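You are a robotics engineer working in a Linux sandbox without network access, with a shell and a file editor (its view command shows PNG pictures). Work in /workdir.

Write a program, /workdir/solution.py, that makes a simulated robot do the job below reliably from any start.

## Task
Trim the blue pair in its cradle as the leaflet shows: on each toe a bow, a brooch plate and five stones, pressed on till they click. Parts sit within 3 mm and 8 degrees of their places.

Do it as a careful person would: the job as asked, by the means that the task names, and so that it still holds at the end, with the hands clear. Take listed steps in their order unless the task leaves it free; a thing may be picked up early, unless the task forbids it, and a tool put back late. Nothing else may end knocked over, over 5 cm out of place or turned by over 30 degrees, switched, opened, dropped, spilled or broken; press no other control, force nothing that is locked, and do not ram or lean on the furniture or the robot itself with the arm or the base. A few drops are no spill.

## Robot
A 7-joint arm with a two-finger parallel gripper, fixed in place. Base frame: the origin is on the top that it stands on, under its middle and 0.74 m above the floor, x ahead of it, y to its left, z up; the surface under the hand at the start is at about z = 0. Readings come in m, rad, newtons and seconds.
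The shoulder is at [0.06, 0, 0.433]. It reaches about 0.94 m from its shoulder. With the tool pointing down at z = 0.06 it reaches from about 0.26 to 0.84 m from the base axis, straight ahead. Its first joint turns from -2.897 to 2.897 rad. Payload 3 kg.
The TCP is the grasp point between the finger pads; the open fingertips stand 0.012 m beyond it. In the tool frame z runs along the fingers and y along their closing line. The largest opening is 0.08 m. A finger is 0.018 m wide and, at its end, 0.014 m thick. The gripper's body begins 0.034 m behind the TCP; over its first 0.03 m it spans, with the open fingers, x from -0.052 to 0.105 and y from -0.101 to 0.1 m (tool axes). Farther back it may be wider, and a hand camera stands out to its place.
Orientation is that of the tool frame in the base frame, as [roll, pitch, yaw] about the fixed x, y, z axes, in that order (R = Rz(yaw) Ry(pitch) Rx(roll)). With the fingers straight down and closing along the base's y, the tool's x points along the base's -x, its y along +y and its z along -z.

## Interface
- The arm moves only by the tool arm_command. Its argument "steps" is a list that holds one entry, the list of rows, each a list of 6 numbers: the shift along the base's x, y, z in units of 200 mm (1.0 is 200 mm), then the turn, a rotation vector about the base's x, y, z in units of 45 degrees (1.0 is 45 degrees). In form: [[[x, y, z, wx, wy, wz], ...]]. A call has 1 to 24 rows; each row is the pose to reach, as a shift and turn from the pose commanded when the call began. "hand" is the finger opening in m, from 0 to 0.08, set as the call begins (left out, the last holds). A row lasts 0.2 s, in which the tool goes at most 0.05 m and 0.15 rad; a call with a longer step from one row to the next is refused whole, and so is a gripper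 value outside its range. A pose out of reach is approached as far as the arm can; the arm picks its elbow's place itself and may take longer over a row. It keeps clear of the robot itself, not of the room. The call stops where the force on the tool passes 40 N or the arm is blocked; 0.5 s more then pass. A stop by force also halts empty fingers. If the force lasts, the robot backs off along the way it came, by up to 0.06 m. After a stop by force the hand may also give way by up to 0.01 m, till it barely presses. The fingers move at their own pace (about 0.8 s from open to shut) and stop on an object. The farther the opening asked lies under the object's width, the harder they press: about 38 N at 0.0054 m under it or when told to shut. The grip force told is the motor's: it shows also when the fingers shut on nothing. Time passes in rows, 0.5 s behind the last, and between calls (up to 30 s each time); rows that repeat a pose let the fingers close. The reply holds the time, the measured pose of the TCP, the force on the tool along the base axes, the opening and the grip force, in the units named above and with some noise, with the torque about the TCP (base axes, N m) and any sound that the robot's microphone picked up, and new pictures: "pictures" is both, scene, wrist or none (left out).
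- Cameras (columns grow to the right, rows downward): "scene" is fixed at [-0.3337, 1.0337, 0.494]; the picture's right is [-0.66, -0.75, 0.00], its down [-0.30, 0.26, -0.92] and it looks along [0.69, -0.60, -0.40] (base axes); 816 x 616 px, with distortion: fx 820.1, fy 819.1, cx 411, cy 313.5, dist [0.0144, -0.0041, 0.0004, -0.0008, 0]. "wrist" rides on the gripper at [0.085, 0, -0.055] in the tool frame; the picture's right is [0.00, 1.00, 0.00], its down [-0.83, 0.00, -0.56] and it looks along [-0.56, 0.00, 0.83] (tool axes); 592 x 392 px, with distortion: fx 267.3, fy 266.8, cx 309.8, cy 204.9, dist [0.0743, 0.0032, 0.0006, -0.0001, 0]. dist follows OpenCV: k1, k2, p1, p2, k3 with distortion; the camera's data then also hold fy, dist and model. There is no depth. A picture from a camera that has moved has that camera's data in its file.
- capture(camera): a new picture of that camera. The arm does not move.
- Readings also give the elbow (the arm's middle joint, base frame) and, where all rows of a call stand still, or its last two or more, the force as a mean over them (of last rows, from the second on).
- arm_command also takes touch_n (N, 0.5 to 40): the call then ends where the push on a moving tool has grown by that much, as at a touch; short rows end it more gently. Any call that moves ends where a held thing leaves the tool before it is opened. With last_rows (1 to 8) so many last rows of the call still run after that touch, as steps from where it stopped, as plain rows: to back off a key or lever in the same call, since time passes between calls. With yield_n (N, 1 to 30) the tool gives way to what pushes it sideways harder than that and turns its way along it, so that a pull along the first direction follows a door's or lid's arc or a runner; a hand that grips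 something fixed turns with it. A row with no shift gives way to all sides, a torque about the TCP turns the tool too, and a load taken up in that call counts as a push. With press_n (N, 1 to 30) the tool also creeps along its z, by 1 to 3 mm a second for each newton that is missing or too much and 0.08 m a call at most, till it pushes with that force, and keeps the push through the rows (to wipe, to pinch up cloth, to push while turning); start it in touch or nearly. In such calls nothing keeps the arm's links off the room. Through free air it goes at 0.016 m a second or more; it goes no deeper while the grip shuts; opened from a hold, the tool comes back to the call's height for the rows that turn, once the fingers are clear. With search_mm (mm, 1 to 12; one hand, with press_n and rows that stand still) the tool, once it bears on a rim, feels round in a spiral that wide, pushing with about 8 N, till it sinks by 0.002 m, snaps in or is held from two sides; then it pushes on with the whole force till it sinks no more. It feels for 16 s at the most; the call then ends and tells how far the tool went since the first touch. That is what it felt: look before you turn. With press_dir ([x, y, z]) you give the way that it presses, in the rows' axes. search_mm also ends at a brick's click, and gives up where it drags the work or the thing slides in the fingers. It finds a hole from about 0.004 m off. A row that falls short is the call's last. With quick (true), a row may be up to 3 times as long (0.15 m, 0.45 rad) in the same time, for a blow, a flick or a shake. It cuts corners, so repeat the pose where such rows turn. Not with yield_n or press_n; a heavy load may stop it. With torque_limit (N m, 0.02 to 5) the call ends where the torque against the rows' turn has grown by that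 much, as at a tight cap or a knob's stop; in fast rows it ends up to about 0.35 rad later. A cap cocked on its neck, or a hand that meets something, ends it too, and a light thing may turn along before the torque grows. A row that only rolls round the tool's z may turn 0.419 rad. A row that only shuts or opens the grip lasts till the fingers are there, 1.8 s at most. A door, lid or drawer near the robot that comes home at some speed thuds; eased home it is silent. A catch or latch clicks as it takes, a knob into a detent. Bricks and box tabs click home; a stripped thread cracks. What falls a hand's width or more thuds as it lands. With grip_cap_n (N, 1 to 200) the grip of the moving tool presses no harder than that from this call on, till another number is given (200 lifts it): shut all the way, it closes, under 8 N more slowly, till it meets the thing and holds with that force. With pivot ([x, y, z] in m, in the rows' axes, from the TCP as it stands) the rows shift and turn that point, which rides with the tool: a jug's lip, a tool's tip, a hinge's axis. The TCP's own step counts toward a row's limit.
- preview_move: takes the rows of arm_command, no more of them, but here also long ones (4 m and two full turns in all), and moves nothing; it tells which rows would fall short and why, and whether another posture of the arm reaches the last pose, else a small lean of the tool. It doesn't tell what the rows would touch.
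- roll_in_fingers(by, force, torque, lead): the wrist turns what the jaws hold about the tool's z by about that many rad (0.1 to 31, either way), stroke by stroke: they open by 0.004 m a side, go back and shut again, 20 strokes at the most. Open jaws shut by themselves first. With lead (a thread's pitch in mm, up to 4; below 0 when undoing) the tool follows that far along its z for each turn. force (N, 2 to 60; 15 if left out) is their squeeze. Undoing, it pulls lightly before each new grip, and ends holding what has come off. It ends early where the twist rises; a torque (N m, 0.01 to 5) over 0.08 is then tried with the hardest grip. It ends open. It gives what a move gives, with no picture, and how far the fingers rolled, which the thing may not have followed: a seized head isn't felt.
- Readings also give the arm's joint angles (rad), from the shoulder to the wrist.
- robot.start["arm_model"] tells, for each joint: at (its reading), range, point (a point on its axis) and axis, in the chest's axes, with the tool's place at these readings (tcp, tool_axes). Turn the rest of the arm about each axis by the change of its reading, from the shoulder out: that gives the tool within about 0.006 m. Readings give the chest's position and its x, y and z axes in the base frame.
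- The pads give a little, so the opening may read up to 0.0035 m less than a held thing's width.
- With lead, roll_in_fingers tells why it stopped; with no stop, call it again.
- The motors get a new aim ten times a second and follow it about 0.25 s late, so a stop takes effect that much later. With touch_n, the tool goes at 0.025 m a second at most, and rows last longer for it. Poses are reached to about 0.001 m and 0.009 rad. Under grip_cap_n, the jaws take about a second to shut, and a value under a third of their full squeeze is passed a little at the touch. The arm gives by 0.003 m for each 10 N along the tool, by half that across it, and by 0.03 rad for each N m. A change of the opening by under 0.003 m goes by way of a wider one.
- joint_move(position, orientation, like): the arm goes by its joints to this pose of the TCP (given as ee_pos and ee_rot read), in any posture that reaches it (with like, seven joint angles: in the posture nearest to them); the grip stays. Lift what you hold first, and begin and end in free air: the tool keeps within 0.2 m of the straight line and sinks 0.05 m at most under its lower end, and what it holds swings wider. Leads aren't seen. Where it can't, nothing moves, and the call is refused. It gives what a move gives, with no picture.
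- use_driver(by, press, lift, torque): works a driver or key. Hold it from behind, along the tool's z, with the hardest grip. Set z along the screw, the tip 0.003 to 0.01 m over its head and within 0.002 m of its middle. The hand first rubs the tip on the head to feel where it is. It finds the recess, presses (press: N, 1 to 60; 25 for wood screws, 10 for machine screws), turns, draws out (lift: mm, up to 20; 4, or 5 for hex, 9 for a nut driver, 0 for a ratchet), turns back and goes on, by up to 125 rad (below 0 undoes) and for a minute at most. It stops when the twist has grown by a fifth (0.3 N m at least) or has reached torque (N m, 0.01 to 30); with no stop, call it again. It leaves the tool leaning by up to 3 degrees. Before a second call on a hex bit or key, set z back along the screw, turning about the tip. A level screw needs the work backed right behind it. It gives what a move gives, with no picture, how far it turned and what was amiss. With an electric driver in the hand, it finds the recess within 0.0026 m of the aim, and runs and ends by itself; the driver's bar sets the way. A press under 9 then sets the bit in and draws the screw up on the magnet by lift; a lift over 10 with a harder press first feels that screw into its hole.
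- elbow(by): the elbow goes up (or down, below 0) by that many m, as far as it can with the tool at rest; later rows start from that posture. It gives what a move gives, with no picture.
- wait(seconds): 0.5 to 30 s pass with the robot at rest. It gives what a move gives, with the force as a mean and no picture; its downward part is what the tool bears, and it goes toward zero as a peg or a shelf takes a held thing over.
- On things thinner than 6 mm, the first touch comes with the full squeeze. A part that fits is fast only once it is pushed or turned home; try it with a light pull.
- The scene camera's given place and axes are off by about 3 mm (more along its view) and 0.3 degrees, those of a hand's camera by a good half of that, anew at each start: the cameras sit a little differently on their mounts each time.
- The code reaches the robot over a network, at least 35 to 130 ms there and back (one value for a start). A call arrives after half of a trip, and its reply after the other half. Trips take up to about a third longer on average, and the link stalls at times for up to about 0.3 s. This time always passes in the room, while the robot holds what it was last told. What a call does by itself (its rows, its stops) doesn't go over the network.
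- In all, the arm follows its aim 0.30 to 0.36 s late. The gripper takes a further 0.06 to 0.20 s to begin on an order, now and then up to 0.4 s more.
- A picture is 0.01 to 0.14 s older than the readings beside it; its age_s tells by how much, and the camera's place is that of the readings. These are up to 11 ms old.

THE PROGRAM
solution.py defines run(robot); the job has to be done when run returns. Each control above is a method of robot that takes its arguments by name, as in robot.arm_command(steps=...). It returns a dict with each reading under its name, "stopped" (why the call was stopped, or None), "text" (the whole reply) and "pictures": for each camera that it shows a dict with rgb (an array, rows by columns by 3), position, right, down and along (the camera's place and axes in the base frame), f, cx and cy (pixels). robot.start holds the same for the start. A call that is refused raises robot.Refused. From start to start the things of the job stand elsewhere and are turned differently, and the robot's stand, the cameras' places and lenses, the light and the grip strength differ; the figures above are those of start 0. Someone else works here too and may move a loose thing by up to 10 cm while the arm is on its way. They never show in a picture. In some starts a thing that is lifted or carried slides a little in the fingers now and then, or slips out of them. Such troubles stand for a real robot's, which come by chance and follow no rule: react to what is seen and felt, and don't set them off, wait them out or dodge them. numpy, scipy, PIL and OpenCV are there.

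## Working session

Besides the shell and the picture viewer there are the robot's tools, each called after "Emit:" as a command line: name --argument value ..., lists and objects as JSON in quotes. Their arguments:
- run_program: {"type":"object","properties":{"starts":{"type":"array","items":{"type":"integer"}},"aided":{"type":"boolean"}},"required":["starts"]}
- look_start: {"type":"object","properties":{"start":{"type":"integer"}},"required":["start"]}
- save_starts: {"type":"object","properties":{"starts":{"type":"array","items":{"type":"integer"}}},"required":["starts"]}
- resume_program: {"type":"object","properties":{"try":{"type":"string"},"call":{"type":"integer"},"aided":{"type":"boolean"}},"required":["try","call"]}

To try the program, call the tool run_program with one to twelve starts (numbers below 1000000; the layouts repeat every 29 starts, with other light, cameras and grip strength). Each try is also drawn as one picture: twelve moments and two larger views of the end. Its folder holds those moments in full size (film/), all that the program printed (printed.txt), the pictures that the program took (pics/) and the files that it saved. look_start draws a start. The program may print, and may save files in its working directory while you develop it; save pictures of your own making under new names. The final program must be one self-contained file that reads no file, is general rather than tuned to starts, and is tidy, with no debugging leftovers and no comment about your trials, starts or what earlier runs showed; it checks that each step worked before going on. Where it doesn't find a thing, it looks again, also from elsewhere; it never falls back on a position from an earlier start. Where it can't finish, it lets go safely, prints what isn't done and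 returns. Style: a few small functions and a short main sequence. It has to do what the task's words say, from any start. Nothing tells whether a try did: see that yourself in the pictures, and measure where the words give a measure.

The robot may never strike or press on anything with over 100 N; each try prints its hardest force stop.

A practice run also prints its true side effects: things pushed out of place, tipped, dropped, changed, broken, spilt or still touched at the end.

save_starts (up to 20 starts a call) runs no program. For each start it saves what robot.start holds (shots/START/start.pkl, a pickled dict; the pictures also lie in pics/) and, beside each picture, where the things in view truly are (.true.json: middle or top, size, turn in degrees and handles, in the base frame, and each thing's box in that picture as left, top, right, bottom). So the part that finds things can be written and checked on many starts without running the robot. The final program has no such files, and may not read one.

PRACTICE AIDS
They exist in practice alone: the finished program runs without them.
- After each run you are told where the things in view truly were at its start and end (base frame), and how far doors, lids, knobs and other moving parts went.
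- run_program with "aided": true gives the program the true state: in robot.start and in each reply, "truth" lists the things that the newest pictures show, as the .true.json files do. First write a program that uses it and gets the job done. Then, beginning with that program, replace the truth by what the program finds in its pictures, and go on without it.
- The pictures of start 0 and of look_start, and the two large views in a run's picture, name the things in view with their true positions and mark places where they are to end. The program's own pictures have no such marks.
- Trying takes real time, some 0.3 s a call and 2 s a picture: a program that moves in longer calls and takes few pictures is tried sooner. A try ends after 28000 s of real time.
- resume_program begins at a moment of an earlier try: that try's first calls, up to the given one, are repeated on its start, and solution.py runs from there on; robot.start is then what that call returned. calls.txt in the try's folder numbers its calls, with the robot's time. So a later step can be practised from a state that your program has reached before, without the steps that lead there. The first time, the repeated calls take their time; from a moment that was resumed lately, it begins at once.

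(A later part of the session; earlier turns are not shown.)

```bash
cd /workdir; cat src/e_bench.py src/f_find.py
```

```text
# ---------------------------------------------------------------- moving about the bench

ROOM = Kind('table and robot stand', MAT.shape,
            [box((-2000, 2000), (-2000, 2000), (-50, 0)), box((-210, 155), (-125, 220), (0, 102)),
             pillar(*SHOULDER[:2], 105, (0, 540))])
HEARSAY = 0.36              # score of a thing that is not in sight where it last was
MARGINS = np.array([0, 4, 8, 14, 24, 34])   # room that a way may keep from the things
STRIDE = 18.5               # between the poses at which a way is checked; a row takes two


class Bench:
    """The arm, the things known to be on the table, and collision-free moves among them."""

    def __init__(self, robot):
        self.arm = Arm(robot)
        self.things = [Thing(ROOM, pose())]
        self.barren = []    # points that have yielded nothing, or nothing more
        self.failed = []    # poses in which the hand got no grip

    def loose(self, *kinds):
        return [thing for thing in self.things if thing.kind in kinds and thing.parent is None]

    def forget(self, things):
        self.things = [thing for thing in self.things if thing not in things]

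    def doubts(self, point):
        return sum(norm(spot[:2] - point[:2]) < 15 for spot in self.barren)

    def floor(self, point, trimmings=False):
        """Height of the surface on which something would lie at a point."""
        tops, fixed = [0.0], [thing for thing in self.things if isinstance(thing.parent, Thing)]
        for thing in self.loose(MAT, RACK, CRADLE) + fixed * trimmings:
            boxes = thing.kind.solid
            under = gaps(boxes, apply(inv(thing.place), point))[0] < 0
            tops += list(thing.place[2, 3] + (boxes[:, 2] + boxes[:, 5])[under])
        return round(float(max(tops)), 1)

    @contextmanager
    def expecting(self, things):
        """Reckon for a while with things that are not there yet."""
        self.things += things
        try:
            yield
        finally:
            self.forget(things)

    def obstacles(self, ignored=()):
        return [thing for thing in self.things
                if thing not in ignored and thing.parent is not self.arm and thing.score > HEARSAY]

    def gauge(self, ignored=(), most=5.0):
        """A function that tells how far points keep from the obstacles: in all, and sideways."""
        solids = [(inv(thing.place), thing.kind.solid) for thing in self.obstacles(ignored)]
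        bounds = [apply(thing.place, thing.kind.corners) for thing in self.obstacles(ignored)]
        lows = np.array([corners.min((0, 1)) for corners in bounds]) - 2 * most
        highs = np.array([corners.max((0, 1)) for corners in bounds]) + 2 * most

        def clearance(points):
            least, sideways = most, most
            for k in np.flatnonzero(((points.max(0) > lows) & (points.min(0) < highs)).all(1)):
                near = points[points[:, 2] < highs[k, 2]]
                near = near[((near > lows[k]) & (near < highs[k])).all(1)]
                if len(near):
                    plan, height = gaps(solids[k][1], apply(solids[k][0], near))
                    least = np.maximum(plan, height).min(initial=least)
                    sideways = plan[height < 0.3].min(initial=sideways)
            return least, sideways
        return clearance

    def sight_room(self, point, view, ignored=()):
        """How far the line from a point towards a camera keeps from the obstacles."""
        ray = view.eye[:3, 3] - point
        return self.gauge(ignored)(point + np.outer(np.arange(0, 250, 4), ray / norm(ray)))[0]

    def relief(self):
        """A function that tells how far points must rise to keep each margin from the obstacles."""
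        def cells(points):
            return np.rint(points[:, :2] / 2 + 600).astype(np.int32)

        tops = np.zeros((1200, 1200), np.float32)
        blocks = [corners for thing in self.obstacles()
                  for corners in apply(thing.place, thing.kind.corners)]
        for corners in sorted(blocks, key=lambda corners: corners[:, 2].max()):
            cv2.fillConvexPoly(tops, cv2.convexHull(cells(corners)), corners[:, 2].max())
        maps = np.dstack([cv2.dilate(tops, np.ones((m + 1, m + 1))) + int(m) for m in MARGINS])

        def rises(points):
            column, row = np.clip(cells(points), 0, 1199).T
            return np.maximum((maps[row, column] - points[:, 2:]).max(0), 0)
        return rises

    def moving_points(self, opening=None, loaded=True):
        """The hand and its load, in the hand's frame."""
        load = self.arm.load_parts() if loaded else ()
        return np.vstack([BODY, *fingers(opening or self.arm.width), *load])

    def courses(self, goal):
        """Corners of the ways to a pose: direct, wide of the base and, with a load, round the toes."""
        start, end = self.arm.polar(self.arm.aim), self.arm.polar(goal)
        detours = [[]]
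        if apart(self.arm.aim, goal) > 60 or abs(end[3] - start[3]) > 30:
            detours += [[((start[0] + end[0]) / 2, 450)]] * (int(min(start[1], end[1])) < 400)
            for cradle in self.loose(CRADLE) if self.arm.load else ():
                side = apply(inv(cradle.place), goal[:3, 3])[1]
                front, left, right = (polar(cradle.place @ pose(-165, y))[:2]
                                      for y in (side, -160, 160))
                detours += [[front], [left], [right], [left, front], [right, front]]
        for detour in detours:
            plan = np.array([start[:2], *detour, end[:2]])
            way = np.cumsum(np.r_[0, norm(np.diff(plan, axis=0) * (7, 1), axis=1) + 1])
            corners = start + np.outer(way / way[-1], end - start)
            corners[:, :2] = plan
            if self.arm.load:
                corners[:, 2] = min(start[2], end[2])
            yield corners

    def route(self, goal, opening=None):
        """Rows that lead to a pose with room to spare; a load is kept low."""
        arm, rises = self.arm, self.relief()
        points = self.moving_points(max(opening or 0, arm.width))
        start, end = arm.polar(arm.aim), arm.polar(goal)

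        def headroom(values, margin):
            hand = from_polar(*values)
            lifts = rises(apply(hand, points))
            shortage = np.maximum(margin - MARGINS, 0) + np.maximum(lifts - 280, 0)
            over_shoe = bool(arm.load) and rises(hand[None, :3, 3] * (1, 1, 0))[0] > ALOFT
            k = np.argmin(shortage + lifts / 40)
            return shortage[k] + 6 * over_shoe, values[2] + min(lifts[k], 280)

        least, best = np.inf, None
        for corners in self.courses(goal):
            line = spaced(corners, STRIDE)
            inward = np.minimum(np.arange(len(line)), np.arange(len(line))[::-1])
            margins = np.minimum(4 + 5 * inward, 24 if arm.load else 34)
            for _ in range(2):
                shortage, line[:, 2] = np.array(list(map(headroom, line, margins))).T
            line[[0, -1], 2] = np.maximum(line[[0, -1], 2], (start[2], end[2]))
            height = ndimage.maximum_filter1d(line[:, 2], 3)
            line[:, 2] = np.minimum(np.maximum.accumulate(height),
                                    np.maximum.accumulate(height[::-1])[::-1])
            cost = (1 + shortage + np.maximum(0, 320 - line[:, 1]) / 25
                    + (line[:, 2] / (80 if arm.load else 400)) ** 2).sum()
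            if cost < least:
                least, best = cost, line
        up, down = spaced([start, best[0]], 2 * STRIDE), spaced([best[-1], end], 2 * STRIDE)
        across = spaced([*best[:-1:2], best[-1]], 2.2 * STRIDE)
        climbs, sinks = best[0, 2] > start[2] + 1, best[-1, 2] > end[2] + 1
        rows = [*up[1:]] * int(climbs) + [*across[int(not climbs):]] + [*down] * int(sinks)
        return [from_polar(*values) for values in rows]

    def withdraw(self):
        """Back away upwards into an easy posture. A wrist that has turned over must lean to rise."""
        arm = self.arm
        rest = from_polar(polar(arm.aim)[0], 450, 330, 45, 0, 0)
        arm.follow(self.route(rest))
        if arm.contorted and arm.place[2, 3] < 240:
            outward = pose(*arm.aim[:3, 3], polar(arm.aim)[0])
            arm.follow([raised(outward @ pose(pitch=-30) @ inv(outward) @ arm.aim, 120)])
        if arm.place[2, 3] > 200:
            arm.reset_posture(rest)

    def go(self, goal, opening=None, picture=False):
        path = self.route(goal, opening)
        if not self.arm.can_follow(path):
            self.withdraw()
            path = self.route(goal, opening)
        self.arm.travel(path, opening, picture)

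    def ranked(self, options, least, ample, ignored=(), loaded=False):
        """Those (cost, hand pose, opening) that are in reach and free, the best first.

        The hand must keep the least clearance, and should keep an ample one sideways.
        """
        clearance, queue = self.gauge(ignored, ample), []
        points = cache(lambda opening: self.moving_points(opening, loaded))
        for number, (cost, hand, _) in enumerate(options):
            if not overreach(hand):
                heappush(queue, (cost + self.arm.effort(hand), number, False))
        while queue:
            cost, number, checked = heappop(queue)
            _, hand, opening = options[number]
            if checked:
                yield cost, hand, opening
                continue
            room, sideways = clearance(apply(hand, points(opening)))
            if room >= least:
                heappush(queue, (cost + 12 * (1 - sideways / ample) ** 2, number, True))

    def choose(self, ranked, purpose):
        """The first of some ranked options that the arm can really take: hand pose and opening."""
        for _, hand, opening in islice(ranked, 12):
            _, radius, _, twist, _, _ = self.arm.polar(hand)
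            plain = tilt(hand) < 3 and radius > 350 and EASY_TWIST[0] < twist < EASY_TWIST[1]
            if plain or self.arm.can_follow(self.route(hand)):
                return hand, opening
        raise NoRoom(f'the hand finds no room to {purpose}')

    def look(self, point, height, slant, yaw=None, lean=0, sides=(0,)):
        """The wrist's view of a point from a height above it, a slant off the vertical."""
        if self.arm.contorted and not self.arm.load:
            self.withdraw()
        options, opening = [], None if self.arm.load else 80
        for turn, tip, extra, side in product(range(0, 360, 15), (0, 12, -12, 25),
                                              (1, 1.25, 1.6, 2.2), sides):
            eye = np.array([-height * np.tan(np.radians(slant)), side, height])
            hand = (pose(*point, (yaw or 0) + turn, tip) @ pose(*extra * eye, pitch=lean)
                    @ pose(*-self.arm.mount[:3, 3]))
            astray = 0 if yaw is None else abs(wrapped(turn)) / 15
            options.append((astray + abs(tip) / 8 + 10 * (extra - 1), hand, opening))
        hand, _ = self.choose(self.ranked(options, 8, 15, loaded=True), 'look')
        self.go(hand, opening, picture=True)
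        return self.arm.view()


# ---------------------------------------------------------------- finding things

CLOSE = 100                 # height from which small parts are looked at
ALOFT = 55                  # what lies higher than this lies on a shoe
WORK_AREA = (400, 620)      # about the middle of the mat
STATIONS = list(product((-230, 70), (-340, 0, 340)))


def matches(views, kind, about, reach, least, yaws=None):
    """Where the views show a kind of thing, as (score, pose, view), the best first."""
    step, yaws = max(kind.step, 3), kind.yaws if yaws is None else yaws
    found = [(score, place, view) for view in views
             for score, place in scan(view, kind.shape, about, reach, step, yaws, least)]
    return sorted(found, key=lambda match: -match[0])


def find(views, kind, about, reach, yaws=None):
    """The pose of the one large thing of a kind."""
    for _, place, _ in matches(views, kind, about, reach, 0.2, yaws)[:3]:
        place, quality = fit(kind.shape, place, views, (10, 10, 0, 2), 2 * kind.step)
        if quality > 0.4:
            return place
    raise Setback(f'the {kind.name} is not in view')


def find_mat(views, about):
    place = find(views, MAT, about, (450, 450))
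    return place if place[:2, 0] @ place[:2, 3] > 0 else place @ pose(yaw=180)


def centre_mat(views, place):
    """Slide the mat lengthwise to where it covers most of its own colour."""
    grid, alike = plan_grid(raised(place, MAT_TOP), (170, 960), 8), 0
    for view in views:
        rgb = view.colours(view.project(grid))
        own = np.nanpercentile(rgb[:, 60:-60], 30, axis=(0, 1))
        difference = norm(rgb - rgb.mean(-1, keepdims=True) * own / own.mean(), axis=-1)
        unlike = difference / 0.2 + np.abs(rgb.mean(-1) - own.mean())
        alike += np.nan_to_num(np.clip(1.5 - unlike / own.mean(), -0.3, 0.7)).sum(0)
    cover = np.convolve(alike, np.ones(972 // 8), 'same')
    return fit(MAT.shape, place @ pose(y=8 * cover.argmax() - 960), views, (10, 10, 0, 2), 16)[0]


def overviews(bench, mat):
    return [bench.look(mat[:3, 3], 600, 5, heading(mat), lean) for lean in (30, 14)]


def views_round(bench, point, height, slant):
    azimuth = polar(pose(*point))[0]
    return [bench.look(point, height, slant, azimuth + twist) for twist in (-70, 45, 160)]


def towards_camera(view, point, rise):
    """The point that is so much higher on the same line of sight."""
    ray = view.eye[:3, 3] - point
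    return point + ray * rise / ray[2]


def note_lead(bench, kind, score, place, view):
    """Note a match as a loose thing, unless something known holds that spot or hides it."""
    point = place[:3, 3]
    floor = bench.floor(point)
    middle = towards_camera(view, point, floor + 0.7 * kind.height * (kind in STONES) - point[2])
    if bench.sight_room(np.r_[middle[:2], floor + 5], view) > 3.5:
        doubt = bench.doubts(middle) + (kind in STONES and floor > MAT_TOP)
        bench.things.append(Thing(kind, pose(*middle[:2], floor, heading(place)), None,
                                  score * 0.3 ** doubt))


def take_stock(bench, views):
    """Replace what is known of the loose things by what some wide views show."""
    for thing in bench.loose(MAT, LEAFLET):
        thing.seen_at(fit(thing.kind.shape, thing.place, views, (3, 3, 0, 0.3), 8)[0])
    mat, cradle = bench.loose(MAT)[0].place, bench.loose(CRADLE)[0]
    place = find(views, CRADLE, raised(mat, MAT_TOP), WORK_AREA)
    if np.abs(place - cradle.place).max() > 6 or abs(angles(inv(place) @ cradle.place)[0]) > 2:
        cradle.seen_at(place)
    earlier = [thing for thing in bench.loose(*FLATS, *STONES) if thing.score >= HEARSAY]
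    bench.forget(bench.loose(RACK, *SHOES, *FLATS, *STONES))
    for kinds, level, most in ((SHOES, 9, 1), ([RACK], 9, 1), ([BOW], 18, 2), ([PLATE], 18, 2)):
        found = [(kind, *match) for kind in kinds
                 for match in matches(views, kind, raised(mat, level), WORK_AREA, 0.4)]
        for kind, *match in sorted(found, key=lambda match: -match[1]):
            known = sum(thing.kind is kind for thing in bench.things)
            if known < most + sum(thing.score < 0.3 for thing in bench.loose(kind)):
                note_lead(bench, kind, *match)
    for kind, colour, weight in ((GREEN_STONE, GREEN, 1), (PINK_STONE, PINK, 1),
                                 (PINK_STONE, GOLD, 0.4)):
        found = [(weight * score, place, view) for view in views
                 for score, place in spots(view, colour, raised(mat, 18), WORK_AREA, 0.25 / weight)]
        for match in sorted(found, key=lambda match: -match[0]):
            note_lead(bench, kind, *match)
    for thing in earlier:
        if all(norm(thing.middle - seen.middle) > 20 or seen.score < HEARSAY
               for seen in bench.loose(thing.kind)):
            bench.things.append(Thing(thing.kind, thing.place, None, HEARSAY))


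def survey(bench, closely=False):
    mat = bench.loose(MAT)[0].place
    if closely:
        views = [bench.look(apply(mat, (x, y, MAT_TOP)), 330, 15, lean=12) for x, y in STATIONS]
    else:
        views = overviews(bench, mat)
    take_stock(bench, views)


def calibrate(bench):
    """Find how the wrist camera really sits, by looking at the cradle from three sides."""
    arm, cradle = bench.arm, bench.loose(CRADLE)[0]
    views = views_round(bench, cradle.middle, 190, 30)
    place = cradle.place
    for reach in (7, 2):
        place, quality = fit(CRADLE.shape, place, views, (5, 5, 0.5, 2), reach,
                             mount_slack=(3, 3, 3, 0.3, 0.3, 0.3))
    if quality < 0.45:
        raise Setback('the cradle was not seen clearly')
    cradle.seen_at(place)
    bench.barren += [*apply(place, STICKERS)]
    arm.mount = inv(arm.place) @ views[-1].eye


def bearing(arm):
    """A guess at the work's azimuth: between the hand's start and where the room's camera aims."""
    eye = View.given_eye(arm.robot.start['pictures']['scene'])
    aim = apply(eye, (0, 0, -eye[2, 3] / eye[2, 2]))
    return (polar(arm.start)[0] + polar(pose(*aim))[0]) / 2


def explore(bench, attempt):
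    """Find the mat, the leaflet, the cradle and the parts."""
    azimuth = bearing(bench.arm) + (0, 35, -35)[attempt % 3]
    ahead = pose(*SHOULDER[:2], yaw=azimuth) @ pose(380)
    mat = find_mat([bench.look(ahead[:3, 3], 650, 3, azimuth, 26)], ahead)
    for _ in range(2):
        guess, views = mat, overviews(bench, mat)
        mat = centre_mat(views, find_mat(views, guess))
        if apart(mat, guess) < 40:
            break
    leaflet = find(views[1:], LEAFLET, mat @ pose(200), (40, 400), yaws=[0])
    cradle = find(views, CRADLE, raised(mat, MAT_TOP), WORK_AREA)
    bench.things[1:] = [Thing(MAT, mat), Thing(LEAFLET, leaflet), Thing(CRADLE, cradle)]
    take_stock(bench, views)
    calibrate(bench)
    survey(bench)


def sightings(bench, view, kinds, point, reach):
    """The loose small parts that a close view shows about a point, the clearest first."""
    def levels(centre, spread):
        return {bench.floor(centre + (x, y, 0), trimmings)
                for x, y in product((-spread, 0, spread), repeat=2)
                for trimmings in {False, bool(point[2] > ALOFT)}}

    found = []
    for kind, level in product(kinds, levels(point, reach / 2) | levels(point, 5)):
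        for shape, yaws, rest in [(kind.shape, kind.yaws, pose()), *kind.fallen]:
            for score, place in scan(view, shape, pose(*point[:2], level), (reach, reach),
                                     kind.step / 1.5, yaws, 0.5, close=True)[:4]:
                place, quality = fit(shape, place, [view], (2, 2, 0, 8), 2.5)
                wary = level > ALOFT or bench.doubts(place[:3, 3])
                if score + quality > (1.5 if wary else 1.15) and level in levels(place[:3, 3], 4):
                    found.append(Thing(kind, place @ rest, None, score + quality))
    distinct = [thing for thing in bench.things if thing.kind in kinds and thing.parent]
    for thing in sorted(found, key=lambda thing: -thing.score):
        if (bench.sight_room(thing.middle + (0, 0, 5), view, bench.loose(*kinds)) > -3 and
                all(norm(thing.middle - seen.middle) > 1.8 * thing.kind.radius for seen in distinct)):
            distinct.append(thing)
    return [thing for thing in distinct if thing.parent is None]


def examine_small(bench, lead):
    """Put what a close look shows in the place of a lead and of its neighbours.

    Off the mat, where unknown things may stand, the hand keeps high until a part has shown.
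    """
    kinds, point = STONES if lead.kind in STONES else [lead.kind], lead.middle
    for height in [1.7 * CLOSE] * (bench.floor(point) < MAT_TOP) + [CLOSE]:
        view = bench.look(point, height, 20)
        for thing in bench.loose(MAT, RACK):
            thing.seen_at(fit(thing.kind.shape, thing.place, [view], (1.5, 1.5, 0, 0.2), 4)[0])
        found = sightings(bench, view, kinds, point, 40)
        if not found:
            break
    bench.forget([thing for thing in bench.loose(*kinds) if norm(thing.middle - point) < 33
                  or any(norm(thing.middle - seen.middle) < 18 for seen in found)])
    bench.things += found
    return [thing for thing in found if norm(thing.middle - point) < 25]


def leaning_pose(views, kind, point):
    """The pose, at any height and tilt, that fits a part best near a point, and how well."""
    seeds = [pose(*towards_camera(view, place[:3, 3], rise), heading(place), pitch, roll)
             for _, place, view in matches(views, kind, pose(*point), (80, 80), 0.25)[:5]
             for rise in (-10, 0, 10, 20)
             for pitch, roll in ((0, 0), (30, 0), (-30, 0), (0, 30), (0, -30))]
    fits = [(pose(*point), 0)] + [fit(kind.shape, seed, views, (5, 5, 5, 8, 12, 12), 7)
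                                  for seed in seeds]
    return max((fit(kind.shape, place, views, (3, 3, 3, 5, 8, 8), 4)
                for place, _ in nlargest(8, fits, key=itemgetter(1))), key=itemgetter(1))


def examine_flat(bench, lead):
    """Like examine_small; a bow or plate that does not lie level is looked at from three sides."""
    kind, found = lead.kind, examine_small(bench, lead)
    if any(thing.score > 1.55 for thing in found):
        return found
    point = np.r_[lead.middle[:2], max(bench.floor(lead.middle) + 12, lead.middle[2] - 12)]
    views = views_round(bench, point, 140, 12)
    for view, thing in product(views, bench.things):
        for corners in thing.kind.corners if thing.kind is kind and thing.parent else ():
            view.hide(apply(thing.place, corners))
    place, quality = leaning_pose(views, kind, point)
    if quality < 0.55:
        return found
    bench.forget([thing for thing in bench.loose(kind) if apart(thing.place, place) < 25])
    bench.things.append(Thing(kind, place, None, 1 + quality))
    return bench.things[-1:]


def askew(bench, part):
    """How far a bow or plate is turned on its post."""
    return wrapped(4 * (heading(part.place) - heading(bench.loose(CRADLE)[0].place))) / 4


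def check_host(bench, host, views):
    """Measure where the cradle, or a part on it, is."""
    shape = np.vstack([host.kind.shape] + [moved(thing.kind.shape, thing.local)
                                           for thing in bench.things
                                           if thing.parent is host and thing.kind in STONES])
    on_post = host.kind in FLATS
    yaws = np.array([-8, 0, 8]) - askew(bench, host) if on_post else [0]
    place, quality = max((fit(shape, host.place @ pose(yaw=yaw), views, (2, 2, 0, 1 + 3 * on_post), 4)
                          for yaw in yaws), key=itemgetter(1))
    if quality < 0.3:
        raise Setback(f'the {host.kind.name} is not where it was')
    if host.kind is not CRADLE or apart(place, host.place) > 1.5:
        host.seen_at(place)


def inspect(bench, host):
    if host.kind is CRADLE:
        view = bench.look(host.middle, 220, 20)
    else:
        view = bench.look(np.r_[host.place[:2, 3], bench.floor(host.place[:3, 3], True) - 10],
                          CLOSE, 18)
    check_host(bench, host, [view])


def shoe_views(bench, place):
    return [bench.look(apply(place, (55, 0, 45)), 150, slant, heading(place)) for slant in (22, 38)]


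def fit_shoe(views, kind, place):
    found = matches(views, kind, place, (25, 25), 0.4, yaws=range(-16, 17, 2))
    place = fit(kind.shape, found[0][1] if found else place, views, (4, 4, 4, 3, 3, 2), 6)[0]
    return fit(kind.shape, place, views, (2, 2, 2, 2, 2, 2))


def examine_shoe(bench, lead):
    """Put what a close look shows in the place of a lead: which shoe it is and how it stands."""
    views = shoe_views(bench, lead.place)
    fits = {kind: fit_shoe(views, kind, lead.place) for kind in SHOES}
    kind = max(SHOES, key=lambda kind: fits[kind][1] + 0.05 * (kind is lead.kind))
    place, quality = fits[kind]
    if quality < 0.5:
        return []
    for other in bench.loose(kind):
        other.kind = lead.kind
    floors = {bench.floor(apply(place, (x, y, 0))) for x, y in ((0, -25), (0, 25), (158, 0))}
    level = fit(kind.shape, pose(*place[:2, 3], max(floors), heading(place)), views, (3, 3, 0, 2), 5)
    lead.kind, lead.local = kind, level[0] if len(floors) == 1 and level[1] > quality - 0.15 else place
    return [lead]


def locate(bench, kind):
    """A loose part of a kind, as a close look has just shown it."""
    def promise(thing):
        if thing.kind is not kind:
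            return 0.5 * thing.score * (thing.score < 0.7)
        return min(thing.score, 0.7) + (thing.place[2, 3] > ALOFT)

    examine = examine_shoe if kind in SHOES else examine_flat if kind in FLATS else examine_small
    for _ in range(5):
        leads = bench.loose(*STONES) if kind in STONES else bench.loose(kind)
        lead = max(leads, default=None,
                   key=lambda thing: promise(thing) - abs(polar(thing.place)[1] - 480) / 2000)
        if lead is None or promise(lead) == 0:
            break
        found = examine(bench, lead)
        for thing in found:
            if thing.kind is kind:
                return thing
        if not found:
            bench.barren.append(lead.place[:3, 3])
            bench.forget([lead])
            if lead.score > 0.5:
                break
    raise Setback(f'no {kind.name} was found')
```

```bash
cd /workdir; cat src/g_handle.py src/h_main.py
```

```text
# ---------------------------------------------------------------- handling parts

LEANS = (0, 8, -8, 15, -15, 22, -22, 32, 45)
NUDGES = ((0, 0), (0.3, 1.1), (0.3, -1.1), (1.5, 0), (-1.5, 0), (0, 2.2), (0, -2.2), (0.3, 0))


def grip_at(tips, lean):
    """The hand's pose with its fingertips at a pose, leaning about their closing line."""
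    hand = pose(pitch=lean)
    contact, lowest = apply(hand, [(np.clip(lean / 4, -9, 9), 0, -TIP), (9 * np.sign(lean), 0, -TIP)])
    return tips @ pose(-contact[0], 0, -lowest[2]) @ hand


def makeshift(grip):
    """A part that is held by its heel, by a wing or aslant can only be moved aside."""
    return grip[0, 3] > 115 or abs(grip[1, 3]) > 25 or abs(grip[2, 1]) > 0.1


def seat_options(bench, part, grip, site, width, least=-1.0):
    """The ways to bring a part to its site with the hand at a given pose on the part."""
    hands = [site @ turn @ grip for turn in part.kind.turns if not makeshift(grip)]
    options = [(0, hand, min(width + 5, 80)) for hand in hands if tilt(hand) < 35]
    return bench.ranked(options, least, ample=4, ignored=[part])


def uprighting_lean(held):
    """The hand's lean in which what it holds stands most upright."""
    return min(range(-22, 46), key=lambda lean: tilt(pose(pitch=lean) @ held))


def pick_options(bench, part, site=None):
    """Grips on a part; those that cannot seat it at the site without a new grip cost more."""
    kind, place, options = part.kind, part.place, []
    upright, holds, turns = bool(kind not in STONES or tilt(place) < 20), list(kind.holds), kind.turns
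    if kind in STONES:
        holds = holds * upright + [(1, pose(x, 0, 1.8), *holds[0][2:]) for x in (0, 3, -3)]
    if not upright:
        lowest = max(apply(place, skin(kind.solid, 3))[:, 2].min(), bench.floor(part.middle))
        place = pose(*part.middle[:2], lowest, np.degrees(np.arctan2(place[1, 2], place[0, 2])))
        turns = [pose(), pose(yaw=180)] if tilt(part.place) < 135 else turns
    for (cost, tips, width, steepest), lean in product(holds, LEANS):
        if abs(lean) > steepest:
            continue
        grip, onward = grip_at(tips, lean), 0
        if upright and site is not None:
            onward = next(seat_options(bench, part, grip, site, width, 0.3), [20])[0]
        for turn, (slack, haste) in product(turns, ((15, 0), (7, 2))):
            hand = place @ turn @ grip
            if not upright:
                held = inv(hand) @ part.place
                onward = tilt(pose(pitch=uprighting_lean(held)) @ held) / 2
            failures = sum(np.abs((hand - other)[:3] * (15, 15, 15, 1)).max() < 2.5
                           for other in bench.failed)
            options.append((cost + haste + tilt(hand) / 5 + onward + 4 * failures, hand,
                            min(width + slack, 80)))
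    return options


def let_go(bench):
    """Open the fingers, and leave what they held where it is."""
    arm = bench.arm
    arm.open_up()
    arm.load.hand_to(None)
    arm.load = None


def see_load(arm):
    """How the held part sits in the hand's frame by the latest picture."""
    part = arm.load
    seeming = part.place @ arm.load_bias
    grip = inv(seeming) @ arm.place
    pivot = pose(*grip[:3, 3], heading(grip))
    roll = 3 if part.kind in SHOES else 0.5
    slack = (0.6, 1, 3) if part.kind in STONES else (3, 1, 3, 1, 4, roll)
    near, far = (fit(moved(part.kind.shape, inv(pivot)), seeming @ pivot, [arm.view(blanked=False)],
                     slack, reach) for reach in (1.5, 5))
    place, quality = far if far[1] > near[1] + 0.1 else near
    if quality < 0.3:
        raise Setback(f'the {part.kind.name} is not between the fingers as it should be')
    return inv(arm.place) @ place @ inv(pivot) @ inv(arm.load_bias)


def check_load(arm):
    """Follow the held part if it has slid since it was gripped; tells whether it has."""
    part = arm.load
    local = see_load(arm)
    points = part.kind.shape[:, :3]
    slid = norm(apply(local, points) - apply(part.local, points), axis=1).mean()
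    if slid > 0.7 + part.kind.radius / 80 or abs(angles(inv(part.local) @ local)[2]) > 1.5:
        part.local = local
    return part.local is local


def close_on(arm, kind, hand):
    """Go down round a part and shut the fingers on it."""
    opening = arm.width
    if not arm.feel_to(hand, 4, stride=4):
        arm.ease()
        if arm.place[2, 3] > hand[2, 3] + 2:
            raise Setback(f'the fingers met something above the {kind.name}')
        hand = raised(hand, max(0, arm.place[2, 3] + 1 - hand[2, 3]))
    arm.home_in(hand, weights=(0, 0, 1.3), tries=6)
    arm.grip(0, picture=True)
    if not 4 < opening - arm.width < 20:
        arm.grip(min(opening, 80))
        raise Setback(f'the fingers did not close on the {kind.name}')


def take_hold(bench, part, site=None):
    """Grip a part where it is; gives the pose that the hand aimed at."""
    arm, kind = bench.arm, part.kind
    options, slant = pick_options(bench, part, site), tilt(part.place)
    if kind in FLATS and slant > 8:
        level = Thing(kind, pose(*raised(part.place, -slant / 6)[:3, 3], heading(part.place)))
        options += [(cost + 20, *option) for cost, *option in pick_options(bench, level)]
    ranked = bench.ranked(options, least=0.3, ample=5, ignored=[part])
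    hand, opening = bench.choose(ranked, f'grip the {kind.name}')
    hindrance = min(bench.relief()(apply(hand, bench.moving_points(opening)))[1], 60)
    margin = 12 + 0.25 * kind.radius + 8 * (kind is GREEN_STONE or bool(part.parent))
    hover = raised(hand, max(margin, hindrance))
    bench.go(hover, opening, picture=kind in SHOES)
    if kind in SHOES and fit(kind.shape, part.place, [arm.view()], (2, 2, 1, 1), 4)[1] < 0.3:
        raise Setback(f'the {kind.name} is not where it was')
    arm.home_in(hover)
    bench.failed.append(hand)
    close_on(arm, kind, hand)
    bench.failed.pop()
    return hand


def pick(bench, part, site=None):
    arm, hand = bench.arm, take_hold(bench, part, site)
    grip, miss = inv(part.place) @ hand, inv(arm.place) @ hand
    part.local = pose(miss[0, 3], 0, miss[2, 3], pitch=angles(miss)[1]) @ inv(grip)
    part.parent, arm.load, arm.load_bias = arm, part, pose()
    if tilt(part.place) < 20 and not makeshift(grip):
        arm.load_bias = inv(part.local) @ see_load(arm)
    arm.rise(25)


def turn_square(bench, part, lift):
    """Turn a bow or plate square on its post, lifted a little off what it lies on."""
    arm = bench.arm
    square = raised(part.place @ pose(yaw=-askew(bench, part)), lift)
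    take_hold(bench, part)
    hand = square @ inv(part.place) @ arm.aim
    arm.follow(straight(arm.aim, hand) + [hand] * 2)
    arm.open_up()
    arm.rise(40)


def free_spots(bench):
    """The ways to stand the held part on the mat as upright as can be, with room for a new grip."""
    arm, part, mat = bench.arm, bench.arm.load, bench.loose(MAT)[0].place
    points, middle = bench.moving_points(), apply(inv(arm.place), part.middle)
    border, dislike_of_way = (5, 0.03) if part.kind in SHOES else (25, 0.005)
    lean, options = uprighting_lean(part.local), []
    for yaw in range(0, 360, 30):
        hand = pose(yaw=yaw, pitch=lean)
        hand[:3, 3] = *-apply(hand, middle)[:2], MAT_TOP + 3 - apply(hand, points)[:, 2].min()
        reach = np.abs(apply(hand, np.vstack(arm.load_parts()))[:, :2]).max(0) + border
        for spot in plan_grid(mat, (190, 486) - reach, 28).reshape(-1, 3):
            there = pose(*spot, heading(mat)) @ hand
            cost = abs(polar(there)[1] - 470) / 40 + dislike_of_way * apart(there, arm.place)
            options.append((cost, there, arm.width + 10))
    for option in bench.ranked(options, 1.5, 30, loaded=True):
        new_grip = option[1] @ part.local @ grip_at(part.kind.holds[0][1], 0)
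        if part.kind not in SHOES or any(bench.ranked([(0, new_grip, 65)], 8, 10)):
            yield option


def set_down(bench):
    arm, part = bench.arm, bench.arm.load
    hand, _ = bench.choose(free_spots(bench), f'set the {part.kind.name} down')
    bench.go(raised(hand, 12))
    arm.feel_to(raised(hand, -8), 2)
    let_go(bench)
    arm.rise(40)
    yaw = heading(part.place) if tilt(part.place) < 45 else 0
    part.local = pose(*part.place[:2, 3], MAT_TOP, yaw)


def lodge(arm, kind, hand):
    """Lower a shoe between its pegs and into its socket, feeling about if it bears beside them."""
    for nudge in NUDGES:
        if any(nudge):
            arm.rise(hand[2, 3] + kind.travel + 3 - arm.aim[2, 3])
            arm.travel([raised(hand @ pose(*nudge), kind.travel + 3)])
        arm.feel_to(raised(hand @ pose(*nudge), -5), 2)
        if arm.place[2, 3] < hand[2, 3] + 3:
            return
    raise Setback(f'the {kind.name} did not go into the cradle')


def press_on(arm, kind, hand):
    """Go down onto post or pin and push. If the part bears beside it, try anew, then feel round."""
    def proud():
        return arm.place[2, 3] - hand[2, 3]

    def home():
        return arm.clicks > clicks if kind in STONES else proud() < 1.5

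    def perched():
        return proud() > kind.travel - 2.5 and not home()

    clicks = arm.clicks
    arm.feel_to(raised(hand, -6), 2.5)
    for _ in range(3):
        if perched():
            arm.travel([raised(hand, proud() + 3)])
            arm.feel_to(raised(hand, -6), 2.5)
    if not home():
        arm.press(5)
    if perched():
        arm.press(10, search_mm=3)
    if not home():
        arm.press(kind.push)
    if not home():
        arm.ease()
        raise Setback(f'the {kind.name} did not go home')
    if norm(arm.force) > 9:
        arm.ease(keep=4)


def push_home(bench, stone):
    """Press on a stone that sits on its pin or post, with the tips of the shut fingers."""
    arm, kind = bench.arm, stone.kind
    options = [(abs(x), stone.place @ turn @ pose(x, 0, kind.height + TIP + 1), 2)
               for turn, x in product(kind.turns, (0, 6, -6))]
    ranked = bench.ranked(options, least=0.3, ample=5, ignored=[stone])
    hand, opening = bench.choose(ranked, f'press on the {kind.name}')
    bench.go(raised(hand, 12), opening)
    arm.feel_to(raised(hand, -5), 2.5)
    arm.press(kind.push)
    arm.rise(40)


def seat(bench, site):
    """Bring the held part to its site, press it home and let go."""
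    arm, kind = bench.arm, bench.arm.load.kind
    for _ in range(3):
        ranked = seat_options(bench, arm.load, inv(arm.load.local), site, arm.width)
        hand, _ = bench.choose(ranked, f'seat the {kind.name}')
        hover = raised(hand, kind.travel + 6)
        bench.go(hover, picture=True)
        if not check_load(arm):
            break
    arm.home_in(hover)
    (lodge if kind in SHOES else press_on)(arm, kind, hand)
    let_go(bench)


# ---------------------------------------------------------------- the job

ATTEMPTS = 9


@dataclass(eq=False)
class Step:
    name: str
    kind: Kind
    host: object = None     # the step whose part this one's goes on
    slot: np.ndarray = None
    part: Thing = None

    @property
    def site(self):
        return self.host.part.place @ self.slot


def leaflet_steps(cradle):
    """Shoes, bows, brooch plates, pink stones, centre stones."""
    shoes = [Step(kind.name, kind, cradle, pose(-57.5, y, 18))
             for kind, y in zip(SHOES, (-55.8, 55.8))]
    bows = [Step(f'bow on the {shoe.name}', BOW, shoe, pose(z=45)) for shoe in shoes]
    plates = [Step(f'brooch plate on the {bow.host.name}', PLATE, bow, pose(z=6)) for bow in bows]
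    stones = [Step(f'{kind.name} on the {plate.host.host.name}', kind, plate, pose(x, y, 3))
              for kind, places in ((PINK_STONE, PINS), (GREEN_STONE, [(0, 0)]))
              for plate in plates for x, y in places]
    return shoes + bows + plates + stones


def next_step(bench, steps):
    """The first open step. Of two shoes, the one nearer to the cradle, unless it lacks room."""
    def rank(step):
        for shoe in bench.loose(step.kind):
            options = pick_options(bench, shoe, step.site)
            cost = next(bench.ranked(options, 0.3, 5, ignored=[shoe]), [np.inf])[0]
            return cost > 20, norm(shoe.middle - step.host.part.middle)
        return True, np.inf

    pending = [step for step in steps if step.part is None]
    return min((step for step in pending if step.kind in SHOES), key=rank, default=pending[0])


def hemmed_in(bench, stone, shoes):
    """Whether shoes in the cradle would leave the hand a much worse way to a stone, or none."""
    def best_cost():
        return next(bench.ranked(options, 0.3, 8, ignored=bench.loose(*STONES)), [np.inf])[0]

    options = pick_options(bench, stone)
    cost = best_cost()
    with bench.expecting(shoes):
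        return best_cost() > cost + 6


def move_aside(bench, lead, expected):
    """Put a stone where it is in the way of nothing, nor of some things that are expected."""
    for stone in examine_small(bench, lead)[:1]:
        pick(bench, stone)
        with bench.expecting(expected):
            set_down(bench)


def make_room(bench, shoes, attempt):
    """Before the shoes go in, move the stones that these would hem in."""
    with bench.expecting(shoes):
        if bench.arm.load:
            set_down(bench)
    if attempt:
        survey(bench)
    for lead in bench.loose(*STONES):
        near = lead in bench.things and apart(lead.place, shoes[0].parent.place) < 270
        if near and lead.score > 0.25 and hemmed_in(bench, lead, shoes):
            move_aside(bench, lead, shoes)


def pick_out(bench, part, site):
    """Pick a part, or else move the nearest of the stones that crowd it."""
    try:
        pick(bench, part, site)
    except NoRoom:
        crowd = [stone for stone in bench.obstacles([part]) if stone in bench.loose(*STONES)
                 and apart(stone.place, part.place) < 70]
        if not crowd:
            raise
        move_aside(bench, min(crowd, key=lambda stone: apart(stone.place, part.place)), [])


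def fetch(bench, kind, site):
    """Take a part of a kind in a grip that can seat it."""
    arm = bench.arm
    for _ in range(4):
        if arm.load is None:
            part = locate(bench, kind)
            bench.barren += [part.middle] * (kind in STONES)
            pick_out(bench, part, site)
        if arm.load:
            if any(seat_options(bench, arm.load, inv(arm.load.local), site, arm.width)):
                return arm.load
            set_down(bench)
    raise Setback(f'the {kind.name} could not be gripped so that it can be seated')


def misplacement(kind, site, place):
    """Distance and turn of a pose from a site, in shares of what is put up with."""
    turned = min(norm(turn_between(site @ turn, place)) for turn in kind.turns)
    most = (3.2, 2.3) if kind in SHOES else (2.8, 30 if kind in STONES else 7)
    return max(norm(site[:3, 3] - place[:3, 3]) / most[0], turned / most[1])


def verify_shoe(bench, shoe, step):
    """The pose of a shoe that was let go of, if it stands in its place."""
    bench.arm.rise(90)
    views = shoe_views(bench, shoe.place)
    place, quality = fit_shoe(views, shoe.kind, shoe.place)
    check_host(bench, step.host.part, views)
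    if quality > 0.4 and misplacement(shoe.kind, step.site, place) < 1:
        return fit(shoe.kind.shape, step.site, views, (3, 3, 0, 2), 4)[0]
    return None


def verify_trimming(bench, part, step):
    """The pose of a trimming that was let go of, if a first or second look shows it in its place."""
    kind = part.kind
    turn = min(kind.turns, key=lambda turn: norm(turn_between(step.site @ turn, part.place)))
    bench.arm.rise(50, picture=True)
    for again in (False, True):
        view = bench.look(part.middle, CLOSE, 15) if again else bench.arm.view()
        if again:
            with suppress(Setback):
                check_host(bench, step.host.part, [view])
        site = step.site @ turn
        place, quality = fit(kind.shape, site, [view], (2, 2, 0, 5), 4)
        if quality > 0.4 and misplacement(kind, site, place) < 1:
            return site if kind in STONES else place
    return None


def do_step(bench, steps, attempt):
    arm = bench.arm
    if arm.load and (attempt % 2 == 0 or arm.load.kind in SHOES):
        set_down(bench)
    if attempt and not arm.load:
        survey(bench, closely=attempt % 3 == 0)
    step = next_step(bench, steps)
    inspect(bench, step.host.part)
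    part = fetch(bench, step.kind, step.site)
    seat(bench, step.site)
    place = (verify_shoe if step.kind in SHOES else verify_trimming)(bench, part, step)
    if place is None:
        raise Setback(f'the {step.kind.name} does not sit in its place')
    part.parent = step.host.part
    part.seen_at(place)
    step.part = part


def straighten(bench, parts, lift, limit, attempt):
    """Turn back the bows and plates that have turned on their posts as the stones went on."""
    for _ in range(3):
        square = True
        for part in parts:
            inspect(bench, part)
            if abs(askew(bench, part)) > limit + attempt / 4:
                turn_square(bench, part, lift)
                square = False
        if square:
            return
    raise Setback('a bow or plate stays askew')


def firm_up(bench, stones, attempt):
    """If a stone was heard to pop loose, press on each, the latest first, until it clicks again."""
    for stone in stones[::-1]:
        if bench.arm.clicks < len(stones):
            push_home(bench, stone)
    if bench.arm.clicks < len(stones) and attempt == 0:
        raise Setback('a stone that came loose has not clicked again')


def recover(bench):
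    """Get clear of whatever the hand has met, and note a part that it has lost."""
    arm = bench.arm
    arm.ease()
    if arm.lost_load:
        part, arm.load = arm.load, None
        part.hand_to(None)
        part.local[2, 3] = bench.floor(part.middle, trimmings=True)
    arm.follow(straight(arm.aim, raised(arm.aim, 25), 8))
    if arm.contorted or not arm.load:
        bench.withdraw()


def retire(bench, attempt):
    if bench.arm.load:
        set_down(bench)
    bench.withdraw()


def persist(bench, action, *arguments):
    """Try something until it works; tells whether it has."""
    troubles = Setback, bench.arm.robot.Refused
    for attempt in range(ATTEMPTS):
        try:
            action(bench, *arguments, attempt)
            return True
        except troubles as trouble:
            print(f'Setback: {trouble}')
        with suppress(*troubles):
            recover(bench)
    return False


def trim(bench, steps):
    """Take the steps. Before and after the centre stones, see that all sits square and fast."""
    for stage, lift, limit in ((steps[:-2], 1.2, 3.5), (steps, 0.0, 5.0)):
        while any(step.part is None for step in stage):
            if not persist(bench, do_step, stage):
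                return [step.name for step in steps if step.part is None]
        parts = [step.part for step in stage]
        square = persist(bench, straighten, parts[2:6], lift, limit)
        persist(bench, firm_up, parts[6:])
    fast = bench.arm.clicks >= len(parts[6:])
    return ['squaring the bows and plates'] * (not square) + ['fastening a stone'] * (not fast)


def run(robot):
    bench, cradle = Bench(robot), Step('cradle', CRADLE)
    steps = leaflet_steps(cradle)
    undone = [step.name for step in steps]
    if persist(bench, explore):
        cradle.part = bench.loose(CRADLE)[0]
        persist(bench, make_room, [Thing(step.kind, step.slot, cradle.part) for step in steps[:2]])
        undone = trim(bench, steps)
    persist(bench, retire)
    print('Not done: ' + ', '.join(undone) if undone else 'Both shoes are trimmed.')
```

View /workdir/start0/pics/000_scene.png

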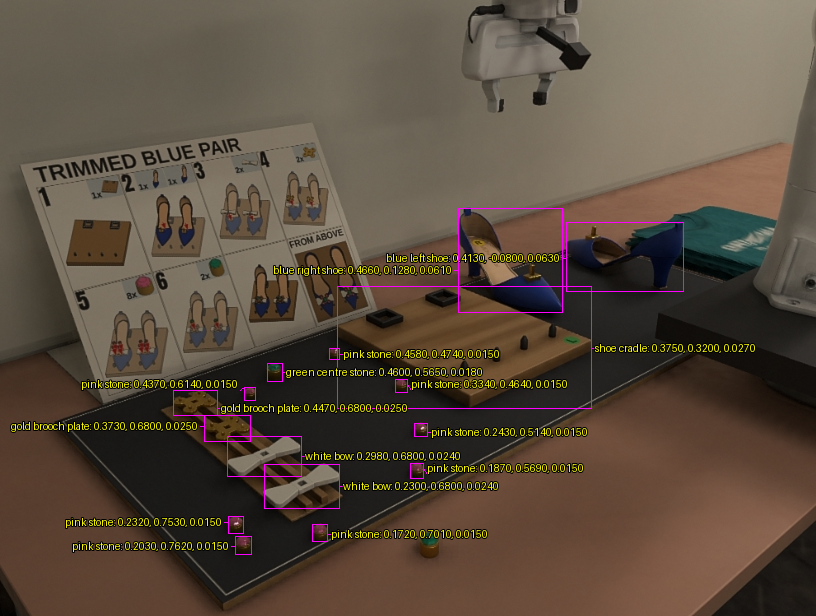

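```bash
cd /workdir; cat dev/log.py; cat dev/o.sh; for s in 98 100; do echo == $s; grep -v " fit " runs/031_start$s/out.txt | grep -E "SETBACK|SLID|hemmed|FAILED|its limit|pop|DROP" | cut -c1-200 | head -30; done
```

```text
# ---- dev logging
import warnings as _w; _w.simplefilter('ignore')
import pickle as _pk, sys as _sys, time as _time, functools as _ft
_out = None; _tap = None
def _say(*a):
    _out.write(f"[{len(_tap.log)-1} {_tap.log[-1][2].get('t', 0):.0f}] " + ' '.join(str(x) for x in a) + '\n'); _out.flush()
def _six(p): return np.round(np.r_[p[:3, 3], angles(p)], 1).tolist()
class _Tap:
    def __init__(s, robot):
        s._r = robot; s.start = robot.start; s.Refused = robot.Refused; s.log = [('start', {}, s._slim(robot.start))]; s.n = 0
    @staticmethod
    def _slim(r):
        r = dict(r); P = r.get('pictures') or {}
        r['pictures'] = {k: dict(p, rgb=cv2.imencode('.png', p['rgb'])[1]) for k, p in P.items()}
        if 'truth' in r: r['text'] = '\n'.join(l for l in r['text'].split('\n') if not l.startswith('truth'))
        return r
    def __getattr__(s, name):
        def call(**kw):
            r = getattr(s._r, name)(**kw); s.log.append((name, kw, s._slim(r)))
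            if name == 'arm_command':
                x = [l[:110] for l in r['text'].split('\n') if l.startswith(('heard', 'the tool went', 'out of reach'))]
                if r['stopped'] or x or 'press_n' in kw: _say('    .', (r['stopped'] or '')[:70], x, 'z', round(1000 * r['ee_pos'][2], 1), 'F', r['wrist_force'], 'w', r['grip_width'])
            elif name == 'preview_move' and 'fall short' in r['text']: _say('    preview', r['text'][:100].replace('\n', ' '))
            elif name in ('joint_move', 'elbow'): _say('   ', name, s.log[-2][2].get('joint angles'), r['joint angles'])
            return r
        return call
def _trace(name, show):
    f = globals()[name]
    @_ft.wraps(f)
    def g(*a, **k):
        t = _time.process_time()
        try: r = f(*a, **k)
        except Setback as e:
            if not getattr(e, 'said', 0): _say('SETBACK in', name, e); e.said = 1
            raise
        m = show(r, *a, **k)
        if m is not None: _say(name, m, f'({_time.process_time()-t:.0f}s)' if _time.process_time() - t > 2 else '')
        return r
    globals()[name] = g
def _things(b, *a): return '; '.join(f'{t.kind.name[:5]} {np.round(t.place[:3,3]).astype(int).tolist()} {heading(t.place):.0f} s{t.score:.2f}' for t in b.things[1:] if t.parent is None and t.score > 0.36)
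_depth = [0]
_fit = fit
def fit(shape, place, views, slack, *a, **k):
    r = _fit(shape, place, views, slack, *a, **k); who = _sys._getframe(1).f_code.co_name
    _tap.log[-1][1].setdefault('fits', []).append((who, shape.astype(np.float32), place, r[0], r[1], views[-1].eye))
    if who not in ('sightings', 'examine_small', 'leaning_pose', '<listcomp>', '<genexpr>'): _say('   fit', who, _six(inv(place) @ r[0]), f'q{r[1]:.2f}')
    return r
_trace('take_stock', lambda r, b, v: _things(b))
_trace('calibrate', lambda r, b: _six(b.arm.mount))
_trace('sightings', lambda r, *a: [(t.kind.name[:5], np.round(t.middle, 1).tolist(), round(tilt(t.place)), round(float(t.score), 2)) for t in r])
_trace('locate', lambda r, b, k: (k.name, _six(r.place)))
_trace('pick', lambda r, b, p, s=None: (_six(inv(p.local)), 'w', round(b.arm.width, 1), 'polar', np.round(b.arm.polar(b.arm.place)).tolist(), 'grip', b.arm.reply['grip_force']))
_trace('check_load', lambda r, a: ('SLID', _six(inv(a.load.local))) if r else None)
for _n in ('verify_shoe', 'verify_trimming'): _trace(_n, lambda r, b, p, s: 'FAILED' if r is None else _six(inv(s.host.part.place) @ r))
_trace('set_down', lambda r, b: _six(b.arm.place))
_trace('seat', lambda r, b, s: (_six(s), 'hand', _six(b.arm.place), 'twist', round(b.arm.wrist)))
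_trace('do_step', lambda r, b, s, a: 'DONE %d %s' % (sum(x.part is not None for x in s), b.things and [x.name for x in s if x.part][-1]))
_trace('turn_square', lambda r, b, p, l: (p.kind.name, round(askew(b, p), 1))); _trace('straighten', lambda r, b, P, l, m, a: [round(float(askew(b, p)), 1) for p in P]); _trace('push_home', lambda r, b, s: (s.kind.name, b.arm.clicks))
_trace('hemmed_in', lambda r, b, s, h: _six(s.place) if r else None); _trace('explore', lambda r, b, a: 'DONE'); _trace('recover', lambda r, b: ''); _trace('survey', lambda r, b, **k: None)
_run = run
def run(robot):
    global _out, _tap
    _out = open('out.txt', 'w'); _tap = _Tap(robot)
    globals()['print'] = lambda *a: _say('PRINT', *a) if str(a[0]).startswith('Setback') else _sys.stdout.write(' '.join(map(str, a))[:70] + '\n')
    try: _run(_tap)
    finally:
        _pk.dump(_tap.log, open('tap.pkl', 'wb')); print('cpu', round(_time.process_time()), 'calls', len(_tap.log))
# usage: o.sh run start [from-call] [to-call]  - compact log
awk -v a=${3:-0} -v b=${4:-99999} '{n=substr($1,2)+0; if(n>=a&&n<=b)print}' /workdir/runs/$1_start$2/out.txt | grep -v -e 'fit find' -e 'fit take_stock' -e 'fit calibrate' -e PRINT -e '^\[[0-9 ]*\] recover' | sed -e 's/stopped in row [0-9]*: the force on the tool changed by as much as wa[a-z ]*/touch /' -e 's/, /,/g' | cut -c1-${W:-170}
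== 98
[33 111] SETBACK in locate no right shoe was found
[126 279] DROP bow [315.0, 308.4, 110.5, -178.6, -0.3, -0.2] 9 12
[128 282] SETBACK in seat the bow has slipped out
[154 362] SETBACK in pick the fingers did not close on the bow
[183 445] SETBACK in pick the fingers did not close on the bow
[225 555] SETBACK in pick the fingers did not close on the bow
[252 640] SETBACK in pick the fingers did not close on the bow
[273 709] SETBACK in locate no bow was found
== 100
[23 67] hemmed_in [209.5, 191.1, 9.0, 0.0, 0.0, 0.0] (2s)
[31 110]     . stopped in row 4: the force on the tool passed its limit at 40 N (the  [] z 22.6 F [0.5, -0.6, 0.5] w 0.0284
[87 214] DROP left shoe [353.8, -33.6, 33.4, 3.2, 0.0, 0.1] 4 12
[89 218] SETBACK in seat the left shoe has slipped out
[138 316] DROP bow [333.6, 342.8, 110.8, -0.0, 0.1, 0.0] 9 17
[140 319] SETBACK in seat the bow has slipped out
[181 428] DROP bow [320.8, 233.5, 115.3, 15.4, 5.0, -5.6] 7 12
[183 431] SETBACK in seat the bow has slipped out
[207 500] SETBACK in pick the hand finds no room to grip the bow
[244 610] check_load ('SLID', [-0.1, 0.2, 14.3, 90.3, -0.0, 0.1]) 
[264 649] SETBACK in pick the hand finds no room to grip the bow
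[285 723] SETBACK in pick the hand finds no room to grip the bow
[306 798] SETBACK in pick the hand finds no room to grip the bow
[341 900] SETBACK in pick the hand finds no room to grip the bow
[362 976] SETBACK in pick the hand finds no room to grip the bow
[383 1047] SETBACK in pick the hand finds no room to grip the bow
```

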